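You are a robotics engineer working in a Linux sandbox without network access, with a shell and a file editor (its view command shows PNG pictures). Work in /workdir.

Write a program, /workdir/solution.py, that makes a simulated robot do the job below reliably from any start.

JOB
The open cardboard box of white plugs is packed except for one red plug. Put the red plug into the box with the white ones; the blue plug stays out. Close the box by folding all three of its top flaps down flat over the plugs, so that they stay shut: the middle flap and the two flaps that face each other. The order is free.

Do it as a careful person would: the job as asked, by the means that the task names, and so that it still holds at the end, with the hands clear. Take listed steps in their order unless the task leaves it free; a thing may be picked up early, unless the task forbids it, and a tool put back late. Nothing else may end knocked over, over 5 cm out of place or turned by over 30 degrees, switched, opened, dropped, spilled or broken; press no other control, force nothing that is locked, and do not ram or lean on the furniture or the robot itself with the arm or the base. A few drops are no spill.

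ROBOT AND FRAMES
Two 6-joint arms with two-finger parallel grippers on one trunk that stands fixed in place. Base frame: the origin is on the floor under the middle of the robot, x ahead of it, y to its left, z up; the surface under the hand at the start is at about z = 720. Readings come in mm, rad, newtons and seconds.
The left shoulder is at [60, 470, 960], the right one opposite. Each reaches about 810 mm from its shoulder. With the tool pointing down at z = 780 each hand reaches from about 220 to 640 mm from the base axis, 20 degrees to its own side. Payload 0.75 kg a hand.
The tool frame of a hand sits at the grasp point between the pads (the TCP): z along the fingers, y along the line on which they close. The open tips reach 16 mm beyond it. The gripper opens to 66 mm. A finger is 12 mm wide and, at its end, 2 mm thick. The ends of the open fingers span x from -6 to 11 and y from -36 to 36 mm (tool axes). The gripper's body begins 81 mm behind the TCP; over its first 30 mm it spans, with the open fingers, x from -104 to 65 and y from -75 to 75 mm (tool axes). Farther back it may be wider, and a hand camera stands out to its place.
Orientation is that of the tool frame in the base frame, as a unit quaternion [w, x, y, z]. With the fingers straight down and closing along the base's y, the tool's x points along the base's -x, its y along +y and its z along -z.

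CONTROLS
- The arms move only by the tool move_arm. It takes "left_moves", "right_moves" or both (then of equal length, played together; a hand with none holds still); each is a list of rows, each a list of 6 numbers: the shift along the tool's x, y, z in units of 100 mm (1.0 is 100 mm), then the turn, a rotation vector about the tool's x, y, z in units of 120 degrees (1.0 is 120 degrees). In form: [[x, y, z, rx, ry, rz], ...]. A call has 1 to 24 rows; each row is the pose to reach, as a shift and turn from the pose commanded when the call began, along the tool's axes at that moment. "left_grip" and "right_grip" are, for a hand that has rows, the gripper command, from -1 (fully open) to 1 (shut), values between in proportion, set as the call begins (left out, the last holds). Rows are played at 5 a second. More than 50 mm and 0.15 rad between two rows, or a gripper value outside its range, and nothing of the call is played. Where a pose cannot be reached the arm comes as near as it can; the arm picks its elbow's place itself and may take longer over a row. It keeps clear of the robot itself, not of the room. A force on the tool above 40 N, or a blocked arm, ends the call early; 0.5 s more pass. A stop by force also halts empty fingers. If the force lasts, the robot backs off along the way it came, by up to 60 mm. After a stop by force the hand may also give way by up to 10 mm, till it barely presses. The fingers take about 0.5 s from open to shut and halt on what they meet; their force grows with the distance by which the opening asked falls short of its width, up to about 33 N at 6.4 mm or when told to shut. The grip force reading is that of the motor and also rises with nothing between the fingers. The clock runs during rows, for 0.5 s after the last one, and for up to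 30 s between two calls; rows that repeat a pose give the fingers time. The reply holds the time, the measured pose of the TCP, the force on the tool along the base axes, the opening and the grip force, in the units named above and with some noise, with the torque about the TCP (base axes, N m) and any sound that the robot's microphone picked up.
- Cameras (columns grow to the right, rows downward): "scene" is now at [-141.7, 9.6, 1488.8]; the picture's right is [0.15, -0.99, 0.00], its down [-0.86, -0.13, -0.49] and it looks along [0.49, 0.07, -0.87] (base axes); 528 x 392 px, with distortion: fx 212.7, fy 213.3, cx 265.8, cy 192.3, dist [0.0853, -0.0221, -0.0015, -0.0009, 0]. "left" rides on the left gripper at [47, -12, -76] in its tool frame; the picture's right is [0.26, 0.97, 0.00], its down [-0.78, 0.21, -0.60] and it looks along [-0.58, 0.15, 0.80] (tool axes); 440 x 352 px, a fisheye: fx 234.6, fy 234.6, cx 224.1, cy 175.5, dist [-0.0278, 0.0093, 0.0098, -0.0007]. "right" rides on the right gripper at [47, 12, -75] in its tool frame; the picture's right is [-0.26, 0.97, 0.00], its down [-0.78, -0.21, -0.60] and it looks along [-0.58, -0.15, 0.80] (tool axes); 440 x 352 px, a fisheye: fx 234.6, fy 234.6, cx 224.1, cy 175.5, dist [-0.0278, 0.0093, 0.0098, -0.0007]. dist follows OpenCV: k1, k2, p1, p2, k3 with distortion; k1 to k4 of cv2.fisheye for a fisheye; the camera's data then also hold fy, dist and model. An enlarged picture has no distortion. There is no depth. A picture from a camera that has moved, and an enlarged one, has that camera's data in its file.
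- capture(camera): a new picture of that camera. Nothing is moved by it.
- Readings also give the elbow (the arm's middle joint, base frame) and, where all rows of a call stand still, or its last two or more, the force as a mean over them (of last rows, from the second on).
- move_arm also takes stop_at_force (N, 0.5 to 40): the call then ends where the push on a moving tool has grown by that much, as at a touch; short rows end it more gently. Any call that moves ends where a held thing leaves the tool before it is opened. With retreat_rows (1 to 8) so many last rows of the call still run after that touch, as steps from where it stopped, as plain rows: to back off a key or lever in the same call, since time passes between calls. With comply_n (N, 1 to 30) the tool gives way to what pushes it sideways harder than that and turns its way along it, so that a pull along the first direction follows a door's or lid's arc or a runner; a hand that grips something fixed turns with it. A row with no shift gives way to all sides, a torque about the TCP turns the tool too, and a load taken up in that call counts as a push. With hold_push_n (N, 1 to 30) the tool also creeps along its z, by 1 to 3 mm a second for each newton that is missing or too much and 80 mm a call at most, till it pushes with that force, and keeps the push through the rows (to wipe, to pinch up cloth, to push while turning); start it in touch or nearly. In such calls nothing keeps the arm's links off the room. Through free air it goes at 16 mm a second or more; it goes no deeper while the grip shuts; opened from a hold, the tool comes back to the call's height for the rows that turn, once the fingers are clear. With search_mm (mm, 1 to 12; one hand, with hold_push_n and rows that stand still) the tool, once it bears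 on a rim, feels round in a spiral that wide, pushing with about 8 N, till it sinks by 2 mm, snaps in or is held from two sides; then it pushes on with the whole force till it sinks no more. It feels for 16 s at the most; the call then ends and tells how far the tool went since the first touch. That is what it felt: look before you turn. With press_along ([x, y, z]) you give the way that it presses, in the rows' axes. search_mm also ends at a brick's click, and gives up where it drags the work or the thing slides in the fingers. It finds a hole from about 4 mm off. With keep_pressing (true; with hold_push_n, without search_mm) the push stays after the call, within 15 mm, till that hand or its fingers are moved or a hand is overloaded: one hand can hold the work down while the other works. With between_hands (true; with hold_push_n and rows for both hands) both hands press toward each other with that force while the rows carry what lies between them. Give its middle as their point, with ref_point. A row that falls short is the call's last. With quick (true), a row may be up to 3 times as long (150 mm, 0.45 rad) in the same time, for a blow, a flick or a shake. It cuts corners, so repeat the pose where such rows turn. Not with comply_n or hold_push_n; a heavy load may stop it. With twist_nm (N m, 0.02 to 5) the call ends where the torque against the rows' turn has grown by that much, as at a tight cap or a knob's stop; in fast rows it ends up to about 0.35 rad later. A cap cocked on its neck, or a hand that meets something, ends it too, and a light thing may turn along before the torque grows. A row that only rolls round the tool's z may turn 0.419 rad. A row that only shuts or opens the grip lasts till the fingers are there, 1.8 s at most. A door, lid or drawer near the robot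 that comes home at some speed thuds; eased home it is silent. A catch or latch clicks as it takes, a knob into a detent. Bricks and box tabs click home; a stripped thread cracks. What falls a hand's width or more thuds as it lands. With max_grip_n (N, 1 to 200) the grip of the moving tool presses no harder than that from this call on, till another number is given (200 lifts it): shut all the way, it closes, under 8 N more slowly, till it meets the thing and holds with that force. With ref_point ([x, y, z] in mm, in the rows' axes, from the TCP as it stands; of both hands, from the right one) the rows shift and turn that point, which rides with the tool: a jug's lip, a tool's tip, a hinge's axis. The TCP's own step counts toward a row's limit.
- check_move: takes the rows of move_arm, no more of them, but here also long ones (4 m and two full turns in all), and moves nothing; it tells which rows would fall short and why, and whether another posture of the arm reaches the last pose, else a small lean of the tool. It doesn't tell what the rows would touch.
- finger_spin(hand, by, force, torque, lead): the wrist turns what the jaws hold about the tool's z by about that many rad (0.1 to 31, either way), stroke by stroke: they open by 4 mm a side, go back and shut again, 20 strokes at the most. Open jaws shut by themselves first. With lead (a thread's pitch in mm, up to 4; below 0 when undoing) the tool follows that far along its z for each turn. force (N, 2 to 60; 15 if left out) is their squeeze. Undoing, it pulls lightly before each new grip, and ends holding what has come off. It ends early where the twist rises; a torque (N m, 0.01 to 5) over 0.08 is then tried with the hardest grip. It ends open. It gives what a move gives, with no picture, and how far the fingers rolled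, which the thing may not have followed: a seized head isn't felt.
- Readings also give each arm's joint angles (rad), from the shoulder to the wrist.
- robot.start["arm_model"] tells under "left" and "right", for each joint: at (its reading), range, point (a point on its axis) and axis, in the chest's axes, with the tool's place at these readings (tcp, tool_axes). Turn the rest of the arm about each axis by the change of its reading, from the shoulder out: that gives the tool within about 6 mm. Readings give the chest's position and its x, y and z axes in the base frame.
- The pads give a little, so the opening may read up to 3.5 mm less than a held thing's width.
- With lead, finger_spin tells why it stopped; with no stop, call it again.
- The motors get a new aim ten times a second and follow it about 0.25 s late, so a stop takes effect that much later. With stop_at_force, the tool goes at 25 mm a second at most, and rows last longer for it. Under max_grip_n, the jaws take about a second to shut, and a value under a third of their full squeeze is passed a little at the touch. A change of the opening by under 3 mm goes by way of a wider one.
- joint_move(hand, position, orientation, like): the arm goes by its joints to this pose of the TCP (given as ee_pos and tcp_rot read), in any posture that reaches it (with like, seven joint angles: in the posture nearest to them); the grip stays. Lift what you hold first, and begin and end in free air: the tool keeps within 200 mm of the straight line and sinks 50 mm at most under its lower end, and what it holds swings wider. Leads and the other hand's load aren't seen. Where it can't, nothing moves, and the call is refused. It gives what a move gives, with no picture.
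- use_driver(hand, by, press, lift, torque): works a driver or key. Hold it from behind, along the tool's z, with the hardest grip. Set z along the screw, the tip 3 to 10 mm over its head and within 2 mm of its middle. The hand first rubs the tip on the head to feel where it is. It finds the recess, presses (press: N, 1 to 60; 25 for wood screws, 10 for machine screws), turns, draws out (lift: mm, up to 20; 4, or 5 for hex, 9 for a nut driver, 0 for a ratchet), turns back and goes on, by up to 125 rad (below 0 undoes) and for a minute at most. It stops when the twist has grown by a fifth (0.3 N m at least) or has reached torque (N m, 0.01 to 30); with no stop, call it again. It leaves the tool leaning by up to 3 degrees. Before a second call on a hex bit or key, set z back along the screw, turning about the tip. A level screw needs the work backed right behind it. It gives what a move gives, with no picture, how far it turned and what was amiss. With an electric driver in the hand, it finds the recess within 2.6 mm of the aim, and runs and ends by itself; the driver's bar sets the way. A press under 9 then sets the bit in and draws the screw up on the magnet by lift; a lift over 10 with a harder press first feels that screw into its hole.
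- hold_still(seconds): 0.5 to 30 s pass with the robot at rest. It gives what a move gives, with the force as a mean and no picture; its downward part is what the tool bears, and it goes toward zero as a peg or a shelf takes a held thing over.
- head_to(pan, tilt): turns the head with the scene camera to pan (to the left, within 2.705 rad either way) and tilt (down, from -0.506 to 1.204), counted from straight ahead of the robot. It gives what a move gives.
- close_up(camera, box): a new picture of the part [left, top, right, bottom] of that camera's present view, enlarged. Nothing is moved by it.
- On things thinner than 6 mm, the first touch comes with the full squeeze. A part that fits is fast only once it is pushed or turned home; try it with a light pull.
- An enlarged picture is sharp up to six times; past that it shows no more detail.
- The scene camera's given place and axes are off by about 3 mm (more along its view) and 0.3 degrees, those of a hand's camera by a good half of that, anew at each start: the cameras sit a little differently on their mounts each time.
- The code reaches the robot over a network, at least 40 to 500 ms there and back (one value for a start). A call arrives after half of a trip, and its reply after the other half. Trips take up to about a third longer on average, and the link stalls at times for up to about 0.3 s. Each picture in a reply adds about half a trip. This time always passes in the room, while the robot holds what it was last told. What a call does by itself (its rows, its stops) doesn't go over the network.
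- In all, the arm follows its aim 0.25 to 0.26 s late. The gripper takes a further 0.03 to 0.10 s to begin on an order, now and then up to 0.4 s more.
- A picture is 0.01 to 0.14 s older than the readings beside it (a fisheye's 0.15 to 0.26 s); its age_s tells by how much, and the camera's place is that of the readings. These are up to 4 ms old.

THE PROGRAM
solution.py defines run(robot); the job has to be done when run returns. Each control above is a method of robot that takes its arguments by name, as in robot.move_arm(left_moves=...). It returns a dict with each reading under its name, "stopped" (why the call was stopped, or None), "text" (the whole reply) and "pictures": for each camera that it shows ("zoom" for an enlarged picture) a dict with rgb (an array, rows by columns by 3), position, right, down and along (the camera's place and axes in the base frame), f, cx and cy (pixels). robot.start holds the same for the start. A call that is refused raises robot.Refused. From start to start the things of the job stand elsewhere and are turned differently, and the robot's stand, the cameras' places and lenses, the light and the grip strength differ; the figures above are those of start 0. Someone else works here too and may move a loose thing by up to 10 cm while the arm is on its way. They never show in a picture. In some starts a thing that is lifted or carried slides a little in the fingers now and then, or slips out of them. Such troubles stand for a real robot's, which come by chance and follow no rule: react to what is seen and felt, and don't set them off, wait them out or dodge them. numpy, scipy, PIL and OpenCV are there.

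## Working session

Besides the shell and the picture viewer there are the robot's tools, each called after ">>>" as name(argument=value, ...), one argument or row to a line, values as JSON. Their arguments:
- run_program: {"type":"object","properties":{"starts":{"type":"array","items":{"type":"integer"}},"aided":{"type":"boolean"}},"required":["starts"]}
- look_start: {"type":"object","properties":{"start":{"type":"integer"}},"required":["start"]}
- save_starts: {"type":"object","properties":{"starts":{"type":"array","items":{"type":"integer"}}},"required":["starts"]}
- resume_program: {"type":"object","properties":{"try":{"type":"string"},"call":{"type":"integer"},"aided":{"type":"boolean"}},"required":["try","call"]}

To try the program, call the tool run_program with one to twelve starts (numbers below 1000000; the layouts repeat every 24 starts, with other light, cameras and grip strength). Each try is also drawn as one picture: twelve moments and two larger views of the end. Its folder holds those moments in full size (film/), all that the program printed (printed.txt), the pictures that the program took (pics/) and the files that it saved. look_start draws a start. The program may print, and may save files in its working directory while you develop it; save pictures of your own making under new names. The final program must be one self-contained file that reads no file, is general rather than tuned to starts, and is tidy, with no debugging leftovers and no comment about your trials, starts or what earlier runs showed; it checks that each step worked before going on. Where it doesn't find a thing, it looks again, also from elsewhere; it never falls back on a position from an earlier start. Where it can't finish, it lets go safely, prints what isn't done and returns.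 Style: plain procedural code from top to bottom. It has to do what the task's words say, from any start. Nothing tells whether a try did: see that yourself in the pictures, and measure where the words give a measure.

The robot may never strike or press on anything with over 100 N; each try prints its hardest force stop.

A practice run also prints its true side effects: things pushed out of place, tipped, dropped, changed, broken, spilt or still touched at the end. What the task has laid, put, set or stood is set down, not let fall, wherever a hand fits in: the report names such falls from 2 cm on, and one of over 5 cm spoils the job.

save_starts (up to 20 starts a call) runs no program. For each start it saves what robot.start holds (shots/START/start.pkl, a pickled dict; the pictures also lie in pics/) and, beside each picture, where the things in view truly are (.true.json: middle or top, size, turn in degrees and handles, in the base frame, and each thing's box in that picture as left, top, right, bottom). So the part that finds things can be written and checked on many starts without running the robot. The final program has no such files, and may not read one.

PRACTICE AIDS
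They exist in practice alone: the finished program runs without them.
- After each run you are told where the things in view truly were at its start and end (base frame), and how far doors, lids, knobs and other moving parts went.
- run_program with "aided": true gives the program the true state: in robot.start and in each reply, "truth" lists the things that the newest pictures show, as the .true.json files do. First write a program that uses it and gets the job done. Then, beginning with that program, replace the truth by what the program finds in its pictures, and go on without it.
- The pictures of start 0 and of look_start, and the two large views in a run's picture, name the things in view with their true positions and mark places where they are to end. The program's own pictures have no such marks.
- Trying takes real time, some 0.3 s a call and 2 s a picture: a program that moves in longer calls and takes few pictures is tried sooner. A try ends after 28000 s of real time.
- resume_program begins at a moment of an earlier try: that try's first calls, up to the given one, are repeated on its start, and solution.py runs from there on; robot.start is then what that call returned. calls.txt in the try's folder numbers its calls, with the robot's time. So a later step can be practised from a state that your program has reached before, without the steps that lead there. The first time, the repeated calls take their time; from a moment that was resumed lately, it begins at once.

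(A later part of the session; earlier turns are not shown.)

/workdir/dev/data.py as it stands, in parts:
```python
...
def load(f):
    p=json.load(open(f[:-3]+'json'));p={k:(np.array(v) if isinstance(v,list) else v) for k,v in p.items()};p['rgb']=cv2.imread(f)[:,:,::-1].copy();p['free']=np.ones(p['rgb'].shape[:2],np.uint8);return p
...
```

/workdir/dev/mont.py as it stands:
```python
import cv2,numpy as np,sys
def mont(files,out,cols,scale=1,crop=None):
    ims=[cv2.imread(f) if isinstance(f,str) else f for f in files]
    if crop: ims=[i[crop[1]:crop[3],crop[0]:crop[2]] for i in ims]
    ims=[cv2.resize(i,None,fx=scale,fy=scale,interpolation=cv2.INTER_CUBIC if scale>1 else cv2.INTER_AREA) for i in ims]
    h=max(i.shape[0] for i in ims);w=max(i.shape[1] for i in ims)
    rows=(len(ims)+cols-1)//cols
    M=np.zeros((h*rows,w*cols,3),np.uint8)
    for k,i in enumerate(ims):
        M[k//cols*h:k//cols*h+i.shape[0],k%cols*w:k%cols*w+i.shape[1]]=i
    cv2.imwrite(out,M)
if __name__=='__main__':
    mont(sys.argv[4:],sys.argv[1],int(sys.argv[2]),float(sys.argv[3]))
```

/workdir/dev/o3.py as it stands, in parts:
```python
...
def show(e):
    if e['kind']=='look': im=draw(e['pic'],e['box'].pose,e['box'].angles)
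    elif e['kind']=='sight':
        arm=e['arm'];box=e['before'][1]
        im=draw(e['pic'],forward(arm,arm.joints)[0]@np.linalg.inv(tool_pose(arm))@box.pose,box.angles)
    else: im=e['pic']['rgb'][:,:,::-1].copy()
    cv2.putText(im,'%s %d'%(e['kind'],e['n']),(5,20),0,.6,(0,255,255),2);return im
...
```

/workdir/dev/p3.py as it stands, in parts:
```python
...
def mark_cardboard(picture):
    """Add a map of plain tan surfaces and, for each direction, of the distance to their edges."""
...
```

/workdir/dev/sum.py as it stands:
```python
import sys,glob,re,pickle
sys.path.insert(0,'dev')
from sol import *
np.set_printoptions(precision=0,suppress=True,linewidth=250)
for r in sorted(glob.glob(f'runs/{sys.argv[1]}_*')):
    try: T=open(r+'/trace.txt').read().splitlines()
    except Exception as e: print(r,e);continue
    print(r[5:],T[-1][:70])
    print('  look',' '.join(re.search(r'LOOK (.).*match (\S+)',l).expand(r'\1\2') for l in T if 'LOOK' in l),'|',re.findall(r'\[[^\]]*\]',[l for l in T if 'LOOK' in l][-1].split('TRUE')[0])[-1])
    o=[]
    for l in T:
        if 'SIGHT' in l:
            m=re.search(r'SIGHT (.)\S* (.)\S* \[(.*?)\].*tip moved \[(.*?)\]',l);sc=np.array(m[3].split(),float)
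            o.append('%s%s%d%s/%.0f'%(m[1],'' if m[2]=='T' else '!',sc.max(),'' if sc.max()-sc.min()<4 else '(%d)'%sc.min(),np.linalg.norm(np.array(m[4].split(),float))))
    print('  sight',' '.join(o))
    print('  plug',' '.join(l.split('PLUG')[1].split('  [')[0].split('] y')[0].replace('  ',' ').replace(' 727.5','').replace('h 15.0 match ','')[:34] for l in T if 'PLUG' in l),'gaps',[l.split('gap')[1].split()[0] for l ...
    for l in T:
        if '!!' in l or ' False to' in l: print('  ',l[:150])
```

>>> run_program(
  starts=[11235,20000,20001,20002,20003,20004,20005,20006,20007,20008,20009,20010],
)

```text
start 11235: the program ran to its end; ended at 294 s after 176 calls; force stops 0; side effects: none; picture: runs/014_start11235/film.png
truly, at the start (base frame, mm): red plug middle [460.0, -180.0, 727.0], turned -90.0 degrees; cardboard box middle [336.0, 77.0, 759.0], turned -96.0 degrees; back box flap middle [419.0, 68.0, 824.0], turned to 100.0 degrees (shut 0.0, open 100.0); left box flap middle [345.0, 184.0, 790.0], turned to 204.3 degrees (shut 0.0, open 204.0); right box flap middle [323.0, -28.0, 787.0], turned to 212.3 degrees (shut 0.0, open 212.0); white plug middle [292.0, 10.0, 766.0], turned 102.0 degrees; white plug middle [308.0, 34.0, 756.0], turned 16.0 degrees; white plug middle [274.0, 40.0, 756.0], turned -166.0 degrees; white plug middle [350.0, 9.0, 731.0], turned -96.0 degrees; white plug middle [332.0, 42.0, 748.0], turned 98.0 degrees; white plug middle [304.0, 27.0, 731.0], turned -1.0 degrees; white plug middle [271.0, 31.0, 731.0], turned 176.0 degrees; white plug middle [358.0, 74.0, 746.0], turned 157.0 degrees; blue plug middle [380.0, -250.0, 727.0], turned -90.0 degrees; white plug middle [274.0, 69.0, 746.0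], turned -5.0 degrees; white plug middle [300.0, 81.0, 750.0], turned -11.0 degrees
truly, at the end (base frame, mm): red plug middle [345.0, 86.0, 762.0], turned -65.0 degrees; cardboard box middle [339.0, 74.0, 759.0], turned -97.0 degrees; back box flap middle [389.0, 68.0, 797.0], turned to -0.0 degrees (shut 0.0, open 100.0); left box flap middle [344.0, 137.0, 799.0], turned to -0.0 degrees (shut 0.0, open 204.0); right box flap middle [329.0, 13.0, 799.0], turned to -0.0 degrees (shut 0.0, open 212.0); pliers handle middle [447.0, 444.0, 810.0], turned to 0.0 degrees (shut 0.0, open 36.0); steel pliers middle [452.0, 432.0, 809.0], turned -90.0 degrees; blue plug middle [380.0, -250.0, 727.0], turned -90.0 degrees; insulating tape roll middle [514.0, 471.0, 814.0], turned -70.0 degrees; white plug middle [329.0, 126.0, 760.0], turned 95.0 degrees; glass cup middle [566.0, 439.0, 839.0], turned -90.0 degrees; black screwdriver middle [466.0, 520.0, 814.0], turned 95.0 degrees; white plug middle [305.0, 136.0, 746.0], turned 129.0 degrees; white plug middle [281.0, 111.0, 761.0], turned 164.0 degrees; white plug middle [380.0, 125.0, 746.0], turned -178.0 degrees; white plug middle [331.0, 126.0, 731.0], turned -12.0 degrees
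truly, parts that move: back box flap turns from 0 (shut) to 100 (open) degrees: 100 at the start, -0 to 100 on the way, -0 at the end; left box flap turns from 0 (shut) to 204 (open) degrees: 204.3 at the start, -0 to 204.5 on the way, -0 at the end; right box flap turns from 0 (shut) to 212 (open) degrees: 212.3 at the start, -0 to 212.5 on the way, -0 at the end; pliers handle turns from 0 (shut) to 36 (open) degrees: 0 at the start, 0 to 0 on the way, 0 at the end
Not done: these flaps are not flat: middle

start 20000: the program ran to its end; ended at 170 s after 96 calls; force stops 0; side effects: none; picture: runs/014_start20000/film.png
truly, at the start (base frame, mm): red plug middle [460.0, -180.0, 727.0], turned -90.0 degrees; cardboard box middle [370.0, 78.0, 759.0], turned -91.0 degrees; back box flap middle [454.0, 77.0, 824.0], turned to 100.0 degrees (shut 0.0, open 100.0); left box flap middle [369.0, 186.0, 790.0], turned to 204.3 degrees (shut 0.0, open 204.0); right box flap middle [366.0, -28.0, 787.0], turned to 212.3 degrees (shut 0.0, open 212.0); white plug middle [355.0, 128.0, 760.0], turned 99.0 degrees; white plug middle [309.0, 108.0, 761.0], turned 171.0 degrees; white plug middle [406.0, 132.0, 746.0], turned -172.0 degrees; white plug middle [331.0, 135.0, 746.0], turned 134.0 degrees; white plug middle [367.0, 107.0, 744.0], turned 179.0 degrees; white plug middle [334.0, 79.0, 750.0], turned -7.0 degrees; white plug middle [357.0, 128.0, 731.0], turned -7.0 degrees; white plug middle [332.0, 7.0, 766.0], turned 107.0 degrees; white plug middle [394.0, 131.0, 731.0], turned 174.0 degrees; white plug middle [393.0, 77.0, 746.0], turned 161.0 degrees; white plug middle [428.0, 127.0, 731.0], turned 1.0 degrees
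truly, at the end (base frame, mm): red plug middle [381.0, 79.0, 762.0], turned -66.0 degrees; cardboard box middle [371.0, 78.0, 759.0], turned -91.0 degrees; back box flap middle [422.0, 77.0, 797.0], turned to -0.0 degrees (shut 0.0, open 100.0); left box flap middle [370.0, 141.0, 799.0], turned to -0.0 degrees (shut 0.0, open 204.0); right box flap middle [368.0, 16.0, 799.0], turned to -0.0 degrees (shut 0.0, open 212.0); pliers handle middle [447.0, 444.0, 810.0], turned to 0.0 degrees (shut 0.0, open 36.0); steel pliers middle [452.0, 432.0, 809.0], turned -90.0 degrees; blue plug middle [380.0, -250.0, 727.0], turned -90.0 degrees; insulating tape roll middle [514.0, 471.0, 814.0], turned -70.0 degrees; white plug middle [357.0, 129.0, 760.0], turned 101.0 degrees; glass cup middle [566.0, 439.0, 839.0], turned -90.0 degrees; black screwdriver middle [466.0, 520.0, 814.0], turned 95.0 degrees; white plug middle [332.0, 136.0, 746.0], turned 134.0 degrees; white plug middle [310.0, 109.0, 761.0], turned 170.0 degrees; white plug middle [407.0, 133.0, 746.0], turned -172.0 degrees; white plug middle [358.0, 131.0, 731.0], turned -5.0 degrees
truly, parts that move: back box flap turns from 0 (shut) to 100 (open) degrees: 100 at the start, -0 to 100 on the way, -0 at the end; left box flap turns from 0 (shut) to 204 (open) degrees: 204.3 at the start, -0 to 204.5 on the way, -0 at the end; right box flap turns from 0 (shut) to 212 (open) degrees: 212.3 at the start, -0 to 212.6 on the way, -0 at the end; pliers handle turns from 0 (shut) to 36 (open) degrees: 0 at the start, 0 to 0 on the way, 0 at the end
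Done: the red plug is in the box and all three flaps lie flat.

start 20001: the program ran to its end; ended at 363 s after 174 calls; force stops 0; side effects: none; picture: runs/014_start20001/film.png
truly, at the start (base frame, mm): red plug middle [460.0, -130.0, 727.0], turned -90.0 degrees; cardboard box middle [326.0, 63.0, 759.0], turned -107.0 degrees; back box flap middle [406.0, 39.0, 824.0], turned to 100.0 degrees (shut 0.0, open 100.0); left box flap middle [354.0, 167.0, 790.0], turned to 204.3 degrees (shut 0.0, open 204.0); right box flap middle [293.0, -38.0, 787.0], turned to 212.3 degrees (shut 0.0, open 212.0); white plug middle [325.0, 115.0, 760.0], turned 84.0 degrees; white plug middle [275.0, 109.0, 761.0], turned 155.0 degrees; white plug middle [304.0, 129.0, 746.0], turned 119.0 degrees; white plug middle [291.0, 73.0, 750.0], turned -22.0 degrees; white plug middle [331.0, 92.0, 744.0], turned 164.0 degrees; white plug middle [375.0, 106.0, 746.0], turned 173.0 degrees; white plug middle [291.0, 26.0, 756.0], turned 6.0 degrees; white plug middle [264.0, 66.0, 746.0], turned -15.0 degrees; white plug middle [327.0, 115.0, 731.0], turned -23.0 degrees; white plug middle [347.0, 56.0, 746.0], turned 146.0 degrees; white plug middle [292.0, 128.0, 731.0], turned 169.0 degrees
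truly, at the end (base frame, mm): red plug middle [343.0, 75.0, 762.0], turned -63.0 degrees; cardboard box middle [330.0, 70.0, 759.0], turned -106.0 degrees; back box flap middle [379.0, 56.0, 797.0], turned to -0.0 degrees (shut 0.0, open 100.0); left box flap middle [344.0, 131.0, 799.0], turned to -0.0 degrees (shut 0.0, open 204.0); right box flap middle [310.0, 11.0, 799.0], turned to -0.0 degrees (shut 0.0, open 212.0); steel pliers middle [452.0, 482.0, 809.0], turned -90.0 degrees; pliers handle middle [447.0, 494.0, 810.0], turned to 0.0 degrees (shut 0.0, open 36.0); blue plug middle [380.0, -200.0, 727.0], turned -90.0 degrees; white plug middle [328.0, 122.0, 760.0], turned 86.0 degrees; white plug middle [306.0, 136.0, 746.0], turned 120.0 degrees; white plug middle [278.0, 116.0, 761.0], turned 155.0 degrees; white plug middle [330.0, 123.0, 731.0], turned -20.0 degrees; white plug middle [294.0, 135.0, 731.0], turned 170.0 degrees; insulating tape roll middle [514.0, 521.0, 814.0], turned -70.0 degrees; white plug middle [378.0, 114.0, 746.0], turned 174.0 degrees; glass cup middle [566.0, 489.0, 839.0], turned -90.0 degrees
truly, parts that move: back box flap turns from 0 (shut) to 100 (open) degrees: 100 at the start, -0 to 100 on the way, -0 at the end; left box flap turns from 0 (shut) to 204 (open) degrees: 204.3 at the start, -0 to 204.6 on the way, -0 at the end; right box flap turns from 0 (shut) to 212 (open) degrees: 212.3 at the start, -0 to 212.6 on the way, -0 at the end; pliers handle turns from 0 (shut) to 36 (open) degrees: 0 at the start, 0 to 0 on the way, 0 at the end
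Not done: these flaps are not flat: middle

start 20002: the program ran to its end; ended at 289 s after 147 calls; force stops 0; side effects: none; picture: runs/014_start20002/film.png
truly, at the start (base frame, mm): red plug middle [460.0, -130.0, 727.0], turned -90.0 degrees; cardboard box middle [334.0, 54.0, 759.0], turned -91.0 degrees; back box flap middle [418.0, 52.0, 824.0], turned to 100.0 degrees (shut 0.0, open 100.0); left box flap middle [334.0, 162.0, 790.0], turned to 204.3 degrees (shut 0.0, open 204.0); right box flap middle [329.0, -52.0, 787.0], turned to 212.3 degrees (shut 0.0, open 212.0); white plug middle [296.0, -16.0, 766.0], turned 107.0 degrees; white plug middle [309.0, 9.0, 756.0], turned 21.0 degrees; white plug middle [275.0, 12.0, 756.0], turned -162.0 degrees; white plug middle [333.0, 19.0, 748.0], turned 102.0 degrees; white plug middle [353.0, -13.0, 731.0], turned -91.0 degrees; white plug middle [306.0, 2.0, 731.0], turned 3.0 degrees; white plug middle [357.0, 52.0, 746.0], turned 161.0 degrees; white plug middle [272.0, 4.0, 731.0], turned -179.0 degrees; white plug middle [298.0, 55.0, 750.0], turned -7.0 degrees; white plug middle [273.0, 41.0, 746.0], turned 0.0 degrees; blue plug middle [380.0, -200.0, 727.0], turned -90.0 degrees
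truly, at the end (base frame, mm): red plug middle [346.0, 63.0, 762.0], turned -46.0 degrees; cardboard box middle [336.0, 54.0, 759.0], turned -92.0 degrees; back box flap middle [387.0, 52.0, 797.0], turned to -0.0 degrees (shut 0.0, open 100.0); left box flap middle [336.0, 116.0, 799.0], turned to -0.0 degrees (shut 0.0, open 204.0); right box flap middle [332.0, -9.0, 799.0], turned to -0.0 degrees (shut 0.0, open 212.0); steel pliers middle [452.0, 482.0, 809.0], turned -90.0 degrees; pliers handle middle [447.0, 494.0, 810.0], turned to 0.0 degrees (shut 0.0, open 36.0); blue plug middle [380.0, -200.0, 727.0], turned -90.0 degrees; insulating tape roll middle [514.0, 521.0, 814.0], turned -70.0 degrees; glass cup middle [566.0, 489.0, 839.0], turned -90.0 degrees; white plug middle [322.0, 104.0, 761.0], turned 100.0 degrees; white plug middle [297.0, 111.0, 746.0], turned 134.0 degrees; plug cover middle [533.0, 320.0, 731.0], turned 48.0 degrees; white plug middle [373.0, 108.0, 746.0], turned -172.0 degrees; black screwdriver middle [466.0, 570.0, 814.0], turned 95.0 degrees; white plug middle [322.0, 109.0, 731.0], turned -3.0 degrees
truly, parts that move: back box flap turns from 0 (shut) to 100 (open) degrees: 100 at the start, -0 to 100 on the way, -0 at the end; left box flap turns from 0 (shut) to 204 (open) degrees: 204.3 at the start, -0 to 204.6 on the way, -0 at the end; right box flap turns from 0 (shut) to 212 (open) degrees: 212.3 at the start, -0 to 212.7 on the way, -0 at the end; pliers handle turns from 0 (shut) to 36 (open) degrees: 0 at the start, 0 to 0 on the way, 0 at the end
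Not done: these flaps are not flat: middle, left

start 20003: the program ran to its end; ended at 180 s after 93 calls; force stops 0; side effects: none; picture: runs/014_start20003/film.png
truly, at the start (base frame, mm): red plug middle [410.0, -180.0, 727.0], turned -90.0 degrees; cardboard box middle [280.0, 75.0, 759.0], turned -92.0 degrees; back box flap middle [364.0, 72.0, 824.0], turned to 100.0 degrees (shut 0.0, open 100.0); left box flap middle [281.0, 183.0, 790.0], turned to 204.3 degrees (shut 0.0, open 204.0); right box flap middle [274.0, -31.0, 787.0], turned to 212.3 degrees (shut 0.0, open 212.0); steel pliers middle [402.0, 432.0, 809.0], turned -90.0 degrees; glass cup middle [516.0, 439.0, 839.0], turned -90.0 degrees; pliers handle middle [397.0, 444.0, 810.0], turned to 0.0 degrees (shut 0.0, open 36.0); insulating tape roll middle [464.0, 471.0, 814.0], turned -70.0 degrees; white plug middle [241.0, 5.0, 766.0], turned 106.0 degrees; white plug middle [298.0, 8.0, 731.0], turned -92.0 degrees; black screwdriver middle [416.0, 520.0, 814.0], turned 95.0 degrees; white plug middle [255.0, 30.0, 756.0], turned 20.0 degrees; blue plug middle [330.0, -250.0, 727.0], turned -90.0 degrees; white plug middle [279.0, 40.0, 748.0], turned 102.0 degrees; white plug middle [220.0, 34.0, 756.0], turned -162.0 degrees
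truly, at the end (base frame, mm): red plug middle [292.0, 70.0, 762.0], turned -50.0 degrees; cardboard box middle [281.0, 74.0, 759.0], turned -92.0 degrees; back box flap middle [332.0, 72.0, 797.0], turned to -0.0 degrees (shut 0.0, open 100.0); left box flap middle [281.0, 137.0, 799.0], turned to -0.0 degrees (shut 0.0, open 204.0); right box flap middle [276.0, 11.0, 799.0], turned to -0.0 degrees (shut 0.0, open 212.0); steel pliers middle [402.0, 432.0, 809.0], turned -90.0 degrees; pliers handle middle [397.0, 444.0, 810.0], turned to 0.0 degrees (shut 0.0, open 36.0); insulating tape roll middle [464.0, 471.0, 814.0], turned -70.0 degrees; glass cup middle [516.0, 439.0, 839.0], turned -90.0 degrees; blue plug middle [330.0, -250.0, 727.0], turned -90.0 degrees; black screwdriver middle [416.0, 520.0, 814.0], turned 95.0 degrees; white plug middle [268.0, 125.0, 760.0], turned 98.0 degrees; stripped cord end middle [470.0, 283.0, 727.0], turned 48.0 degrees; plug cover middle [483.0, 270.0, 731.0], turned 48.0 degrees; white plug middle [318.0, 127.0, 746.0], turned -173.0 degrees; cover screw middle [487.0, 267.0, 727.0], turned 48.0 degrees
truly, parts that move: back box flap turns from 0 (shut) to 100 (open) degrees: 100 at the start, -0 to 100 on the way, -0 at the end; left box flap turns from 0 (shut) to 204 (open) degrees: 204.3 at the start, -0 to 204.6 on the way, -0 at the end; right box flap turns from 0 (shut) to 212 (open) degrees: 212.3 at the start, -0 to 212.6 on the way, -0 at the end; pliers handle turns from 0 (shut) to 36 (open) degrees: 0 at the start, 0 to 0 on the way, 0 at the end
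Done: the red plug is in the box and all three flaps lie flat.

start 20004: the program ran to its end; ended at 209 s after 104 calls; force stops 0; side effects: none; picture: runs/014_start20004/film.png
truly, at the start (base frame, mm): red plug middle [510.0, -180.0, 727.0], turned -90.0 degrees; cardboard box middle [387.0, 66.0, 759.0], turned -76.0 degrees; back box flap middle [468.0, 86.0, 824.0], turned to 100.0 degrees (shut 0.0, open 100.0); left box flap middle [359.0, 170.0, 790.0], turned to 204.3 degrees (shut 0.0, open 204.0); right box flap middle [410.0, -38.0, 787.0], turned to 212.3 degrees (shut 0.0, open 212.0); white plug middle [369.0, -12.0, 766.0], turned 122.0 degrees; white plug middle [341.0, 10.0, 756.0], turned -146.0 degrees; white plug middle [375.0, 16.0, 756.0], turned 36.0 degrees; white plug middle [360.0, 111.0, 760.0], turned 114.0 degrees; white plug middle [341.0, 1.0, 731.0], turned -164.0 degrees; white plug middle [407.0, 128.0, 746.0], turned -157.0 degrees; white plug middle [395.0, 32.0, 748.0], turned 118.0 degrees; white plug middle [332.0, 37.0, 746.0], turned 15.0 degrees; white plug middle [374.0, 8.0, 731.0], turned 19.0 degrees; white plug middle [320.0, 80.0, 761.0], turned -174.0 degrees; white plug middle [334.0, 111.0, 746.0], turned 149.0 degrees
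truly, at the end (base frame, mm): red plug middle [399.0, 75.0, 762.0], turned -50.0 degrees; cardboard box middle [388.0, 66.0, 759.0], turned -76.0 degrees; back box flap middle [438.0, 78.0, 797.0], turned to -0.0 degrees (shut 0.0, open 100.0); left box flap middle [371.0, 126.0, 799.0], turned to -0.0 degrees (shut 0.0, open 204.0); right box flap middle [401.0, 4.0, 799.0], turned to -0.0 degrees (shut 0.0, open 212.0); pliers handle middle [497.0, 444.0, 810.0], turned to 0.0 degrees (shut 0.0, open 36.0); steel pliers middle [502.0, 432.0, 809.0], turned -90.0 degrees; blue plug middle [430.0, -250.0, 727.0], turned -90.0 degrees; white plug middle [361.0, 111.0, 760.0], turned 114.0 degrees; insulating tape roll middle [564.0, 471.0, 814.0], turned -70.0 degrees; black screwdriver middle [516.0, 520.0, 814.0], turned 95.0 degrees; white plug middle [409.0, 127.0, 746.0], turned -157.0 degrees; white plug middle [335.0, 111.0, 746.0], turned 149.0 degrees; glass cup middle [616.0, 439.0, 839.0], turned -90.0 degrees; white plug middle [362.0, 112.0, 731.0], turned 9.0 degrees; extension cord middle [382.0, 332.0, 673.0]
truly, parts that move: back box flap turns from 0 (shut) to 100 (open) degrees: 100 at the start, -0 to 100 on the way, -0 at the end; left box flap turns from 0 (shut) to 204 (open) degrees: 204.3 at the start, -0 to 204.6 on the way, -0 at the end; right box flap turns from 0 (shut) to 212 (open) degrees: 212.3 at the start, -0 to 212.7 on the way, -0 at the end; pliers handle turns from 0 (shut) to 36 (open) degrees: 0 at the start, 0 to 0 on the way, 0 at the end
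Done: the red plug is in the box and all three flaps lie flat.

start 20005: the program ran to its end; ended at 161 s after 103 calls; force stops 0; side effects: none; picture: runs/014_start20005/film.png
truly, at the start (base frame, mm): red plug middle [460.0, -130.0, 727.0], turned -90.0 degrees; cardboard box middle [342.0, 73.0, 759.0], turned -103.0 degrees; back box flap middle [424.0, 54.0, 824.0], turned to 100.0 degrees (shut 0.0, open 100.0); left box flap middle [364.0, 178.0, 790.0], turned to 204.3 degrees (shut 0.0, open 204.0); right box flap middle [315.0, -30.0, 787.0], turned to 212.3 degrees (shut 0.0, open 212.0); white plug middle [290.0, 12.0, 766.0], turned 95.0 degrees; white plug middle [338.0, 125.0, 760.0], turned 87.0 degrees; blue plug middle [380.0, -200.0, 727.0], turned -90.0 degrees; white plug middle [288.0, 116.0, 761.0], turned 159.0 degrees; white plug middle [309.0, 34.0, 756.0], turned 9.0 degrees; white plug middle [347.0, 3.0, 731.0], turned -103.0 degrees; white plug middle [334.0, 39.0, 748.0], turned 91.0 degrees; white plug middle [275.0, 44.0, 756.0], turned -174.0 degrees; white plug middle [316.0, 137.0, 746.0], turned 122.0 degrees; white plug middle [307.0, 81.0, 750.0], turned -19.0 degrees; white plug middle [345.0, 102.0, 744.0], turned 167.0 degrees
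truly, at the end (base frame, mm): red plug middle [355.0, 84.0, 762.0], turned -59.0 degrees; cardboard box middle [343.0, 75.0, 759.0], turned -103.0 degrees; back box flap middle [393.0, 63.0, 797.0], turned to -0.0 degrees (shut 0.0, open 100.0); left box flap middle [355.0, 136.0, 799.0], turned to -0.0 degrees (shut 0.0, open 204.0); right box flap middle [326.0, 14.0, 799.0], turned to -0.0 degrees (shut 0.0, open 212.0); steel pliers middle [452.0, 482.0, 809.0], turned -90.0 degrees; pliers handle middle [447.0, 494.0, 810.0], turned to 0.0 degrees (shut 0.0, open 36.0); white plug middle [339.0, 127.0, 760.0], turned 88.0 degrees; blue plug middle [380.0, -200.0, 727.0], turned -90.0 degrees; white plug middle [317.0, 139.0, 746.0], turned 122.0 degrees; white plug middle [290.0, 118.0, 761.0], turned 158.0 degrees; insulating tape roll middle [514.0, 521.0, 814.0], turned -70.0 degrees; white plug middle [341.0, 127.0, 731.0], turned -19.0 degrees; white plug middle [305.0, 138.0, 731.0], turned 173.0 degrees; white plug middle [389.0, 120.0, 746.0], turned 176.0 degrees; glass cup middle [566.0, 489.0, 839.0], turned -90.0 degrees
truly, parts that move: back box flap turns from 0 (shut) to 100 (open) degrees: 100 at the start, -0 to 100 on the way, -0 at the end; left box flap turns from 0 (shut) to 204 (open) degrees: 204.3 at the start, -0 to 204.5 on the way, -0 at the end; right box flap turns from 0 (shut) to 212 (open) degrees: 212.3 at the start, -0 to 212.5 on the way, -0 at the end; pliers handle turns from 0 (shut) to 36 (open) degrees: 0 at the start, 0 to 0 on the way, 0 at the end
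Done: the red plug is in the box and all three flaps lie flat.

start 20006: the program ran to its end; ended at 383 s after 180 calls; force stops 0; side effects: none; picture: runs/014_start20006/film.png
truly, at the start (base frame, mm): red plug middle [460.0, -180.0, 727.0], turned -90.0 degrees; cardboard box middle [359.0, 43.0, 759.0], turned -85.0 degrees; back box flap middle [443.0, 51.0, 824.0], turned to 100.0 degrees (shut 0.0, open 100.0); left box flap middle [347.0, 150.0, 790.0], turned to 204.3 degrees (shut 0.0, open 204.0); right box flap middle [366.0, -63.0, 787.0], turned to 212.3 degrees (shut 0.0, open 212.0); white plug middle [339.0, 91.0, 760.0], turned 105.0 degrees; white plug middle [389.0, 101.0, 746.0], turned -165.0 degrees; white plug middle [314.0, 96.0, 746.0], turned 141.0 degrees; white plug middle [353.0, 72.0, 744.0], turned -175.0 degrees; white plug middle [412.0, 98.0, 731.0], turned 7.0 degrees; white plug middle [295.0, 67.0, 761.0], turned 177.0 degrees; white plug middle [377.0, 98.0, 731.0], turned 180.0 degrees; white plug middle [329.0, -31.0, 766.0], turned 113.0 degrees; white plug middle [341.0, 92.0, 731.0], turned -1.0 degrees; white plug middle [382.0, 44.0, 746.0], turned 168.0 degrees; white plug middle [323.0, 40.0, 750.0], turned 0.0 degrees
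truly, at the end (base frame, mm): red plug middle [373.0, 28.0, 763.0], turned -30.0 degrees; cardboard box middle [362.0, 39.0, 759.0], turned -86.0 degrees; back box flap middle [412.0, 43.0, 797.0], turned to -0.0 degrees (shut 0.0, open 100.0); left box flap middle [354.0, 101.0, 799.0], turned to -0.0 degrees (shut 0.0, open 204.0); right box flap middle [364.0, -24.0, 799.0], turned to -0.0 degrees (shut 0.0, open 212.0); pliers handle middle [447.0, 444.0, 810.0], turned to 0.0 degrees (shut 0.0, open 36.0); steel pliers middle [452.0, 432.0, 809.0], turned -90.0 degrees; blue plug middle [380.0, -250.0, 727.0], turned -90.0 degrees; insulating tape roll middle [514.0, 471.0, 814.0], turned -70.0 degrees; glass cup middle [566.0, 439.0, 839.0], turned -90.0 degrees; black screwdriver middle [466.0, 520.0, 814.0], turned 95.0 degrees; white plug middle [342.0, 88.0, 760.0], turned 105.0 degrees; extension cord middle [332.0, 332.0, 673.0]; white plug middle [317.0, 93.0, 746.0], turned 140.0 degrees; plug cover middle [533.0, 270.0, 731.0], turned 48.0 degrees; white plug middle [392.0, 96.0, 746.0], turned -166.0 degrees
truly, parts that move: back box flap turns from 0 (shut) to 100 (open) degrees: 100 at the start, -0 to 100 on the way, -0 at the end; left box flap turns from 0 (shut) to 204 (open) degrees: 204.3 at the start, -0 to 204.6 on the way, -0 at the end; right box flap turns from 0 (shut) to 212 (open) degrees: 212.3 at the start, -0 to 212.7 on the way, -0 at the end; pliers handle turns from 0 (shut) to 36 (open) degrees: 0 at the start, 0 to 0 on the way, 0 at the end
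Not done: these flaps are not flat: middle

start 20007: the program ran to its end; ended at 323 s after 181 calls; force stops 0; side effects: none; picture: runs/014_start20007/film.png
truly, at the start (base frame, mm): red plug middle [460.0, -230.0, 727.0], turned -90.0 degrees; cardboard box middle [330.0, -13.0, 759.0], turned -70.0 degrees; back box flap middle [409.0, 16.0, 824.0], turned to 100.0 degrees (shut 0.0, open 100.0); left box flap middle [291.0, 87.0, 790.0], turned to 204.3 degrees (shut 0.0, open 204.0); right box flap middle [364.0, -113.0, 787.0], turned to 212.3 degrees (shut 0.0, open 212.0); white plug middle [298.0, 28.0, 760.0], turned 120.0 degrees; white plug middle [344.0, 50.0, 746.0], turned -150.0 degrees; white plug middle [317.0, 13.0, 744.0], turned -160.0 degrees; white plug middle [366.0, 54.0, 731.0], turned 22.0 degrees; white plug middle [262.0, -7.0, 761.0], turned -168.0 degrees; white plug middle [333.0, 45.0, 731.0], turned -165.0 degrees; white plug middle [273.0, 26.0, 746.0], turned 156.0 degrees; white plug middle [352.0, -6.0, 746.0], turned -177.0 degrees; white plug middle [300.0, 29.0, 731.0], turned 14.0 degrees; white plug middle [296.0, -25.0, 750.0], turned 15.0 degrees; white plug middle [381.0, 10.0, 731.0], turned -156.0 degrees
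truly, at the end (base frame, mm): red plug middle [341.0, -4.0, 762.0], turned -75.0 degrees; cardboard box middle [333.0, -19.0, 759.0], turned -71.0 degrees; back box flap middle [382.0, -3.0, 797.0], turned to -0.0 degrees (shut 0.0, open 100.0); left box flap middle [310.0, 39.0, 799.0], turned to -0.0 degrees (shut 0.0, open 204.0); right box flap middle [351.0, -79.0, 799.0], turned to -0.0 degrees (shut 0.0, open 212.0); pliers handle middle [447.0, 394.0, 810.0], turned to 0.0 degrees (shut 0.0, open 36.0); steel pliers middle [452.0, 382.0, 809.0], turned -90.0 degrees; insulating tape roll middle [514.0, 421.0, 814.0], turned -70.0 degrees; black screwdriver middle [466.0, 470.0, 814.0], turned 95.0 degrees; blue plug middle [380.0, -300.0, 727.0], turned -90.0 degrees; glass cup middle [566.0, 389.0, 839.0], turned -90.0 degrees; white plug middle [323.0, -98.0, 765.0], turned 125.0 degrees; white plug middle [292.0, -78.0, 756.0], turned -142.0 degrees; extension cord middle [332.0, 282.0, 673.0]; stripped cord end middle [520.0, 233.0, 727.0], turned 48.0 degrees; white plug middle [325.0, -70.0, 755.0], turned 36.0 degrees
truly, parts that move: back box flap turns from 0 (shut) to 100 (open) degrees: 100 at the start, -0 to 100 on the way, -0 at the end; left box flap turns from 0 (shut) to 204 (open) degrees: 204.3 at the start, -0 to 204.5 on the way, -0 at the end; right box flap turns from 0 (shut) to 212 (open) degrees: 212.3 at the start, -0 to 212.6 on the way, -0 at the end; pliers handle turns from 0 (shut) to 36 (open) degrees: 0 at the start, 0 to 0 on the way, 0 at the end
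Not done: these flaps are not flat: middle

start 20008: the program ran to its end; ended at 296 s after 164 calls; force stops 0; side effects: none; picture: runs/014_start20008/film.png
truly, at the start (base frame, mm): red plug middle [510.0, -180.0, 727.0], turned -90.0 degrees; cardboard box middle [383.0, 73.0, 759.0], turned -74.0 degrees; back box flap middle [464.0, 95.0, 824.0], turned to 100.0 degrees (shut 0.0, open 100.0); left box flap middle [352.0, 176.0, 790.0], turned to 204.3 degrees (shut 0.0, open 204.0); right box flap middle [409.0, -30.0, 787.0], turned to 212.3 degrees (shut 0.0, open 212.0); white plug middle [367.0, -5.0, 766.0], turned 124.0 degrees; white plug middle [339.0, 15.0, 756.0], turned -145.0 degrees; white plug middle [373.0, 23.0, 756.0], turned 38.0 degrees; white plug middle [339.0, 7.0, 731.0], turned -162.0 degrees; white plug middle [372.0, 15.0, 731.0], turned 21.0 degrees; white plug middle [329.0, 43.0, 746.0], turned 17.0 degrees; white plug middle [392.0, 39.0, 748.0], turned 120.0 degrees; white plug middle [316.0, 85.0, 761.0], turned -173.0 degrees; white plug middle [421.0, 14.0, 731.0], turned -74.0 degrees; white plug middle [348.0, 63.0, 750.0], turned 10.0 degrees; steel pliers middle [502.0, 432.0, 809.0], turned -90.0 degrees
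truly, at the end (base frame, mm): red plug middle [397.0, 80.0, 762.0], turned -49.0 degrees; cardboard box middle [386.0, 70.0, 759.0], turned -75.0 degrees; back box flap middle [436.0, 83.0, 797.0], turned to -0.0 degrees (shut 0.0, open 100.0); left box flap middle [368.0, 130.0, 799.0], turned to -0.0 degrees (shut 0.0, open 204.0); right box flap middle [400.0, 8.0, 799.0], turned to -0.0 degrees (shut 0.0, open 212.0); pliers handle middle [497.0, 444.0, 810.0], turned to 0.0 degrees (shut 0.0, open 36.0); steel pliers middle [502.0, 432.0, 809.0], turned -90.0 degrees; blue plug middle [430.0, -250.0, 727.0], turned -90.0 degrees; white plug middle [359.0, 114.0, 760.0], turned 115.0 degrees; white plug middle [406.0, 132.0, 746.0], turned -156.0 degrees; white plug middle [333.0, 114.0, 746.0], turned 150.0 degrees; insulating tape roll middle [564.0, 471.0, 814.0], turned -70.0 degrees; white plug middle [360.0, 115.0, 731.0], turned 10.0 degrees; white plug middle [319.0, 83.0, 761.0], turned -174.0 degrees; black screwdriver middle [516.0, 520.0, 814.0], turned 95.0 degrees; white plug middle [429.0, 133.0, 731.0], turned 17.0 degrees
truly, parts that move: back box flap turns from 0 (shut) to 100 (open) degrees: 100 at the start, -0 to 100 on the way, -0 at the end; left box flap turns from 0 (shut) to 204 (open) degrees: 204.3 at the start, -0 to 204.5 on the way, -0 at the end; right box flap turns from 0 (shut) to 212 (open) degrees: 212.3 at the start, -0 to 212.5 on the way, -0 at the end; pliers handle turns from 0 (shut) to 36 (open) degrees: 0 at the start, 0 to 0 on the way, 0 at the end
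Not done: these flaps are not flat: middle

start 20009: the program ran to its end; ended at 178 s after 101 calls; force stops 0; side effects: none; picture: runs/014_start20009/film.png
truly, at the start (base frame, mm): red plug middle [460.0, -130.0, 727.0], turned -90.0 degrees; cardboard box middle [341.0, 68.0, 759.0], turned -107.0 degrees; back box flap middle [421.0, 43.0, 824.0], turned to 100.0 degrees (shut 0.0, open 100.0); left box flap middle [370.0, 172.0, 790.0], turned to 204.3 degrees (shut 0.0, open 204.0); right box flap middle [308.0, -33.0, 787.0], turned to 212.3 degrees (shut 0.0, open 212.0); white plug middle [285.0, 10.0, 766.0], turned 91.0 degrees; blue plug middle [380.0, -200.0, 727.0], turned -90.0 degrees; white plug middle [305.0, 31.0, 756.0], turned 5.0 degrees; white plug middle [342.0, -2.0, 731.0], turned -107.0 degrees; white plug middle [331.0, 35.0, 748.0], turned 87.0 degrees; white plug middle [272.0, 43.0, 756.0], turned -177.0 degrees; white plug middle [300.0, 25.0, 731.0], turned -12.0 degrees; white plug middle [362.0, 60.0, 746.0], turned 145.0 degrees; white plug middle [341.0, 120.0, 760.0], turned 83.0 degrees; white plug middle [268.0, 36.0, 731.0], turned 165.0 degrees; white plug middle [290.0, 114.0, 761.0], turned 155.0 degrees
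truly, at the end (base frame, mm): red plug middle [351.0, 74.0, 763.0], turned -67.0 degrees; cardboard box middle [342.0, 70.0, 759.0], turned -107.0 degrees; back box flap middle [391.0, 55.0, 797.0], turned to -0.0 degrees (shut 0.0, open 100.0); left box flap middle [358.0, 131.0, 799.0], turned to -0.0 degrees (shut 0.0, open 204.0); right box flap middle [322.0, 11.0, 799.0], turned to -0.0 degrees (shut 0.0, open 212.0); steel pliers middle [452.0, 482.0, 809.0], turned -90.0 degrees; pliers handle middle [447.0, 494.0, 810.0], turned to 0.0 degrees (shut 0.0, open 36.0); white plug middle [342.0, 122.0, 760.0], turned 84.0 degrees; blue plug middle [380.0, -200.0, 727.0], turned -90.0 degrees; white plug middle [320.0, 136.0, 746.0], turned 119.0 degrees; white plug middle [292.0, 116.0, 761.0], turned 154.0 degrees; insulating tape roll middle [514.0, 521.0, 814.0], turned -70.0 degrees; glass cup middle [566.0, 489.0, 839.0], turned -90.0 degrees; white plug middle [308.0, 135.0, 731.0], turned 169.0 degrees; white plug middle [344.0, 123.0, 731.0], turned -21.0 degrees; white plug middle [392.0, 113.0, 746.0], turned 173.0 degrees
truly, parts that move: back box flap turns from 0 (shut) to 100 (open) degrees: 100 at the start, -0 to 100 on the way, -0 at the end; left box flap turns from 0 (shut) to 204 (open) degrees: 204.3 at the start, -0 to 204.6 on the way, -0 at the end; right box flap turns from 0 (shut) to 212 (open) degrees: 212.3 at the start, -0 to 212.6 on the way, -0 at the end; pliers handle turns from 0 (shut) to 36 (open) degrees: 0 at the start, 0 to 0 on the way, 0 at the end
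Done: the red plug is in the box and all three flaps lie flat.

start 20010: the program ran to its end; ended at 153 s after 95 calls; force stops 0; side effects: none; picture: runs/014_start20010/film.png
truly, at the start (base frame, mm): red plug middle [510.0, -180.0, 727.0], turned -90.0 degrees; cardboard box middle [385.0, 24.0, 759.0], turned -66.0 degrees; back box flap middle [462.0, 58.0, 824.0], turned to 100.0 degrees (shut 0.0, open 100.0); left box flap middle [339.0, 121.0, 790.0], turned to 204.3 degrees (shut 0.0, open 204.0); right box flap middle [426.0, -74.0, 787.0], turned to 212.3 degrees (shut 0.0, open 212.0); white plug middle [350.0, 63.0, 760.0], turned 124.0 degrees; white plug middle [381.0, -56.0, 766.0], turned 133.0 degrees; white plug middle [317.0, 25.0, 761.0], turned -164.0 degrees; white plug middle [325.0, 59.0, 746.0], turned 160.0 degrees; white plug middle [350.0, -40.0, 756.0], turned -136.0 degrees; white plug middle [394.0, 88.0, 746.0], turned -146.0 degrees; white plug middle [370.0, 49.0, 744.0], turned -156.0 degrees; white plug middle [382.0, -27.0, 756.0], turned 46.0 degrees; white plug middle [352.0, 9.0, 750.0], turned 19.0 degrees; white plug middle [352.0, 64.0, 731.0], turned 18.0 degrees; white plug middle [384.0, 82.0, 731.0], turned -161.0 degrees
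truly, at the end (base frame, mm): red plug middle [392.0, 32.0, 763.0], turned -53.0 degrees; cardboard box middle [386.0, 24.0, 759.0], turned -66.0 degrees; back box flap middle [432.0, 44.0, 797.0], turned to -0.0 degrees (shut 0.0, open 100.0); left box flap middle [358.0, 80.0, 799.0], turned to -0.0 degrees (shut 0.0, open 204.0); right box flap middle [409.0, -35.0, 799.0], turned to -0.0 degrees (shut 0.0, open 212.0); pliers handle middle [497.0, 444.0, 810.0], turned to 0.0 degrees (shut 0.0, open 36.0); steel pliers middle [502.0, 432.0, 809.0], turned -90.0 degrees; blue plug middle [430.0, -250.0, 727.0], turned -90.0 degrees; insulating tape roll middle [564.0, 471.0, 814.0], turned -70.0 degrees; black screwdriver middle [516.0, 520.0, 814.0], turned 95.0 degrees; glass cup middle [616.0, 439.0, 839.0], turned -90.0 degrees; white plug middle [382.0, -56.0, 765.0], turned 130.0 degrees; extension cord middle [382.0, 332.0, 673.0]; white plug middle [351.0, 63.0, 760.0], turned 124.0 degrees; white plug middle [395.0, 88.0, 746.0], turned -146.0 degrees; white plug middle [350.0, -39.0, 756.0], turned -137.0 degrees
truly, parts that move: back box flap turns from 0 (shut) to 100 (open) degrees: 100 at the start, -0 to 100 on the way, -0 at the end; left box flap turns from 0 (shut) to 204 (open) degrees: 204.3 at the start, -0 to 204.5 on the way, -0 at the end; right box flap turns from 0 (shut) to 212 (open) degrees: 212.3 at the start, -0 to 212.6 on the way, -0 at the end; pliers handle turns from 0 (shut) to 36 (open) degrees: 0 at the start, 0 to 0 on the way, 0 at the end
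Done: the red plug is in the box and all three flaps lie flat.
```

```bash
cd /workdir && python3 dev/sum.py 014 | cut -c1-230; for s in 11235 20001 20002; do grep LOOK runs/014_start$s/trace.txt; done; cat dev/o3.py
```

```text
014_start11235 Not done: these flaps are not flat: middle
  look T0.57 T0.63 T0.60 T0.54 T0.53 T0.54 T0.52 T0.54 T0.53 | [49.  0.  0.]
  sight r62/11 r55/6 l60/12 l51/10 l48/4 l66(41)/14 l58/4 l60/4 r68/14 r65/8 r60/3 l55/13 l44/12 l51/4 l71/14 l56/4 l44/4 l71/14 l44/11 l49/3 l56/13 l54/11 l45/3
  plug  [ 472.1 -174.5] -3 0.85   [ 478.6 -173.2] -1 0.90   [ 475.7 -172.5] -1 0.89  gaps ['26.9']
014_start20000 Done: the red plug is in the box and all three flaps lie flat.
  look T0.67 T0.67 T0.62 T0.58 T0.55 | [0. 2. 1.]
  sight r49/13 r70/15 l54(50)/4 l50/6 l40/3 l55/5 l56/8 l55/4 r75/8 r66/3 r69/4
  plug  [ 457.3 -180.8] -3 0.84   [ 464.4 -191.2] -3 0.86   [ 470.5 -191.2] -3 0.85  gaps ['26.8']
014_start20001 Not done: these flaps are not flat: middle
  look T0.55 T0.55 T0.54 T0.48 T0.52 T0.53 T0.53 T0.53 T0.54 | [50.  0.  0.]
  sight r50/6 r44/7 r52/6 r41/6 r47(43)/5 l40/8 l47/9 l60/6 r66/8 r68/5 r68/3 r53/5 r50/8 r46/0 r63/9 r50/8 r45/1 r53/7 r50/7 r47/1 r53/5 r41/4 r50/3
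  plug  [ 468.6 -130.7] 0 0.81   [ 476.5 -130.1] -3 0.89   [ 471.9 -130.5] -1 0.90  gaps ['26.7']
014_start20002 Not done: these flaps are not flat: middle, left
  look T0.62 T0.61 T0.53 T0.47 T0.49 T0.52 T0.52 T0.52 T0.52 | [49. 10.  0.]
  sight r49/12 r42/9 l51/7 l42/8 l!33/0 l40/9 l44/4 l53/1 r64/3 r65/2 r58/2 l!34/0 l46/11 l!26/0 l!25/0 l35/12 l!9/0 l!14(9)/0 l!11(7)/0
  plug  [ 463.8 -136. ] 0 0.86   [ 453.5 -144.2] 0 0.90   [ 459.1 -143. ] -3 0.90  gaps ['27.4']
014_start20003 Done: the red plug is in the box and all three flaps lie flat.
  look T0.61 T0.61 T0.57 T0.54 T0.50 | [0. 0. 0.]
  sight r57/7 r65/5 l62/5 l60/12 l53/2 l68/5 l61/8 l58/2 r66/9 r69/7 r68/2
  plug  [ 416.6 -177.7] -6 0.81   [ 425.3 -175.4] 0 0.90   [ 421.7 -174. ] 1 0.90  gaps ['26.8']
014_start20004 Done: the red plug is in the box and all three flaps lie flat.
  look T0.72 T0.73 T0.70 T0.66 T0.64 | [0. 1. 0.]
  sight r59/15 r69/5 l55/11 l52/7 l!13(5)/0 l59/6 l58/2 l59/2 r60/11 r62/1 r59/1
  plug  [ 507.4 -176.3] 0 0.82   [ 510.8 -169. ] 0 0.88   [ 507.8 -168.5] 1 0.83  gaps ['27.0']
014_start20005 Done: the red plug is in the box and all three flaps lie flat.
  look T0.61 T0.62 T0.59 T0.55 T0.51 | [0. 0. 0.]
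  sight r56/10 r48/2 l46(36)/6 l51/1 l!6/0 l49/6 l54/1 l58/3 r68/10 r63/8 r65/4
  plug  [ 469.9 -130.7] -3 0.83   [ 473.9 -130. ] -1 0.87   [ 471.9 -128.8] 0 0.83  gaps ['27.2']
014_start20006 Not done: these flaps are not flat: middle
  look T0.59 T0.61 T0.56 T0.51 T0.55 T0.55 T0.56 T0.55 T0.55 | [45.  3.  0.]
  sight r58/17 r52/5 l44/9 l54/4 l43/4 l52/10 l55/8 l58/3 r70/16 r68/2 r66/0 l60/6 l54/2 l41/5 l74/4 l38/4 l37/4 l58/5 l37/4 l38/3 l59/6 l54/3 l41/4
  plug  [ 466.4 -175.7] -4 0.81   [ 479.1 -171.2] -1 0.90   [ 477.2 -170.7] -1 0.91  gaps ['26.9']
014_start20007 Not done: these flaps are not flat: middle
  look T0.66 T0.66 T0.63 T0.61 T0.67 T0.67 T0.68 T0.68 T0.67 | [47.  0.  0.]
  sight r53/7 r45/7 l67/7 l53/4 l!16/0 l66/8 l64/4 l62/1 r56/9 r67/4 r67/2 l62/7 l47/2 l40/2 l72/7 l48/3 l41/8 l61/6 l45/2 l48/2 l61/7 l52/3 l41/3
  plug  [ 464.9 -229.2] -6 0.80   [ 468. -222.1] 0 0.90   [ 463.9 -222. ] 0 0.89  gaps ['27.1']
014_start20008 Not done: these flaps are not flat: middle
  look T0.60 T0.61 T0.52 T0.48 T0.59 T0.60 T0.61 T0.61 T0.60 | [46.  0.  0.]
  sight r62/7 r58/3 l45/11 l40/7 l!14/0 l53/8 l54/3 l56/1 r62/6 r64/4 r66/4 l61/3 l46/3 l46/2 l68/6 l55/2 l35/4 l61/6 l44/5 l44/3 l59/5 l55/3 l43/2
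  plug  [ 519.6 -180.1] -4 0.83   [ 523.1 -181.9] 1 0.88   [ 521.6 -180.9] -1 0.88  gaps ['26.7']
014_start20009 Done: the red plug is in the box and all three flaps lie flat.
  look T0.65 T0.65 T0.61 T0.58 T0.53 | [0. 0. 0.]
  sight r55/9 r52/4 r55/8 r61/3 r!22/0 l54(45)/6 l58/5 l59/2 r69/10 r63/4 r67/1
  plug  [ 466. -133.3] 0 0.82   [ 470.2 -133.6] -1 0.91   [ 469. -132.4] -1 0.89  gaps ['27.0']
014_start20010 Done: the red plug is in the box and all three flaps lie flat.
  look T0.64 T0.65 T0.64 T0.59 T0.60 | [0. 6. 1.]
  sight r65/20 r60/4 l52/9 l48/3 l!18/0 l57/9 l62/6 l57/6 r57/20 r62/3 r49/2
  plug  [ 504.1 -173.5] -3 0.79   [ 513.4 -169.2] -1 0.87   [ 511.5 -169.8] -1 0.82  gaps ['26.8']
[6 t5] LOOK True match 0.57 [343.2  84.7] -6.0 [103. 203. 210.] 
[44 t62] LOOK True match 0.63 [342.6  83.2] -6.1 [104. 200. 212.] 
[62 t93] LOOK True match 0.60 [342.3  82.8] -5.9 [  0. 200. 212.] 
[80 t125] LOOK True match 0.54 [342.4  81.7] -6.4 [  0.   0. 210.] 
[101 t161] LOOK True match 0.53 [342.8  85.7] -5.9 [49.  0.  0.] 
[120 t195] LOOK True match 0.54 [343.2  84.8] -6.1 [49.  0.  0.] 
[139 t228] LOOK True match 0.52 [343.2  84.1] -6.3 [49.  0.  0.] 
[157 t260] LOOK True match 0.54 [343.8  83.2] -6.5 [49.  0.  0.] 
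[176 t294] LOOK True match 0.53 [344.3  82.4] -6.7 [49.  0.  0.] 
[6 t6] LOOK True match 0.55 [328.4  64.3] -16.6 [104. 202. 208.] 
[47 t80] LOOK True match 0.55 [328.5  64.6] -16.5 [104. 202. 208.] 
[65 t121] LOOK True match 0.54 [328.6  65.2] -16.5 [  0. 202. 209.] 
[81 t156] LOOK True match 0.48 [328.8  64.5] -16.7 [  0.   0. 208.] 
[99 t197] LOOK True match 0.52 [329.1  67.7] -16.4 [48.  0.  0.] 
[117 t238] LOOK True match 0.53 [329.8  68.5] -16.2 [51.  0.  0.] 
[136 t279] LOOK True match 0.53 [330.1  69.5] -16.0 [50.  0.  0.] 
[157 t324] LOOK True match 0.53 [331.   71.1] -15.7 [48.  0.  0.] 
[174 t362] LOOK True match 0.54 [331.2  72. ] -15.5 [50.  0.  0.] 
[6 t6] LOOK True match 0.62 [332.3  53.8] -1.9 [107. 201. 205.] 
[40 t68] LOOK True match 0.61 [332.3  54.1] -1.8 [107. 202. 205.] 
[61 t110] LOOK True match 0.53 [332.7  53.3] -2.1 [  1. 202. 205.] 
[82 t150] LOOK True match 0.47 [332.4  50.4] -2.1 [  0.   0. 205.] 
[100 t188] LOOK True match 0.49 [333.2  52.2] -1.8 [44. 11.  0.] 
[104 t199] LOOK True match 0.52 [333.2  52.2] -1.7 [49. 11.  0.] 
[124 t239] LOOK True match 0.52 [333.6  51.6] -1.9 [49. 10.  0.] 
[143 t278] LOOK True match 0.52 [333.9  51.1] -1.9 [49. 10.  0.] 
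[147 t289] LOOK True match 0.52 [334.   51.1] -1.9 [49. 10.  0.] 
import sys,pickle
sys.path.insert(0,'dev')
from sol import *
from mont import mont
def draw(pic,where,angles,scale=1):
    im=cv2.resize(pic['rgb'][:,:,::-1],None,fx=scale,fy=scale,interpolation=cv2.INTER_CUBIC)
    if 'free' in pic: cv2.drawContours(im,cv2.findContours(1-pic['free'],0,1)[0],-1,(0,255,0),1)
    p,o=samples_for(pic,where,angles);p=p[(p!=o).any(1)]
    for u in (project(pic,carry(where,p))+.5)*scale-.5:
        if np.abs(u).max()<5000: cv2.circle(im,tuple((u*16).astype(int)),18,(255,0,0),-1,cv2.LINE_AA,4)
    return im
def show(e):
    if e['kind']=='look': im=draw(e['pic'],e['box'].pose,e['box'].angles)
    elif e['kind']=='sight':
        arm=e['arm'];box=e['before'][1]
        im=draw(e['pic'],forward(arm,arm.joints)[0]@np.linalg.inv(tool_pose(arm))@box.pose,box.angles)
    else: im=e['pic']['rgb'][:,:,::-1].copy()
    cv2.putText(im,'%s %d'%(e['kind'],e['n']),(5,20),0,.6,(0,255,255),2);return im
if __name__=='__main__':
    L=pickle.load(open(sys.argv[1]+'/log.pkl','rb'));ns=list(map(int,sys.argv[2:]))
    mont([show(e) for e in L if e['kind']!='play' and(not ns or e['n'] in ns)],'dev/m.png',3)
```

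```bash
cd /workdir && cat dev/mont.py && cat > dev/o9.py <<'E'
import sys,pickle
sys.path.insert(0,'dev')
from o3 import *
ims=[]
for a in sys.argv[1:]:
    r,n=a.split(':')
    e=[e for e in pickle.load(open('runs/%s/log.pkl'%r,'rb')) if e['kind']=='look' and e['n']==int(n)][0]
    pic=dict(e['pic']); mark_cardboard(pic)
    ims.append(pic['rgb'][:,:,::-1].copy()); ims.append(show(e))
    ed=(pic['edge_distances'].min(0)<0.5); im=np.dstack([pic['card']*160]*3).astype(np.uint8); im[ed]=(0,0,255); ims.append(im)
mont(ims,'dev/m.png',3)
E
python3 dev/o9.py 014_start11235:101 014_start20002:100 014_start20007:$(grep LOOK runs/014_start20007/trace.txt | sed -n 5p | sed 's/\[\([0-9]*\) .*/\1/')
```

```text
import cv2,numpy as np,sys
def mont(files,out,cols,scale=1,crop=None):
    ims=[cv2.imread(f) if isinstance(f,str) else f for f in files]
    if crop: ims=[i[crop[1]:crop[3],crop[0]:crop[2]] for i in ims]
    ims=[cv2.resize(i,None,fx=scale,fy=scale,interpolation=cv2.INTER_CUBIC if scale>1 else cv2.INTER_AREA) for i in ims]
    h=max(i.shape[0] for i in ims);w=max(i.shape[1] for i in ims)
    rows=(len(ims)+cols-1)//cols
    M=np.zeros((h*rows,w*cols,3),np.uint8)
    for k,i in enumerate(ims):
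        M[k//cols*h:k//cols*h+i.shape[0],k%cols*w:k%cols*w+i.shape[1]]=i
    cv2.imwrite(out,M)
if __name__=='__main__':
    mont(sys.argv[4:],sys.argv[1],int(sys.argv[2]),float(sys.argv[3]))
```

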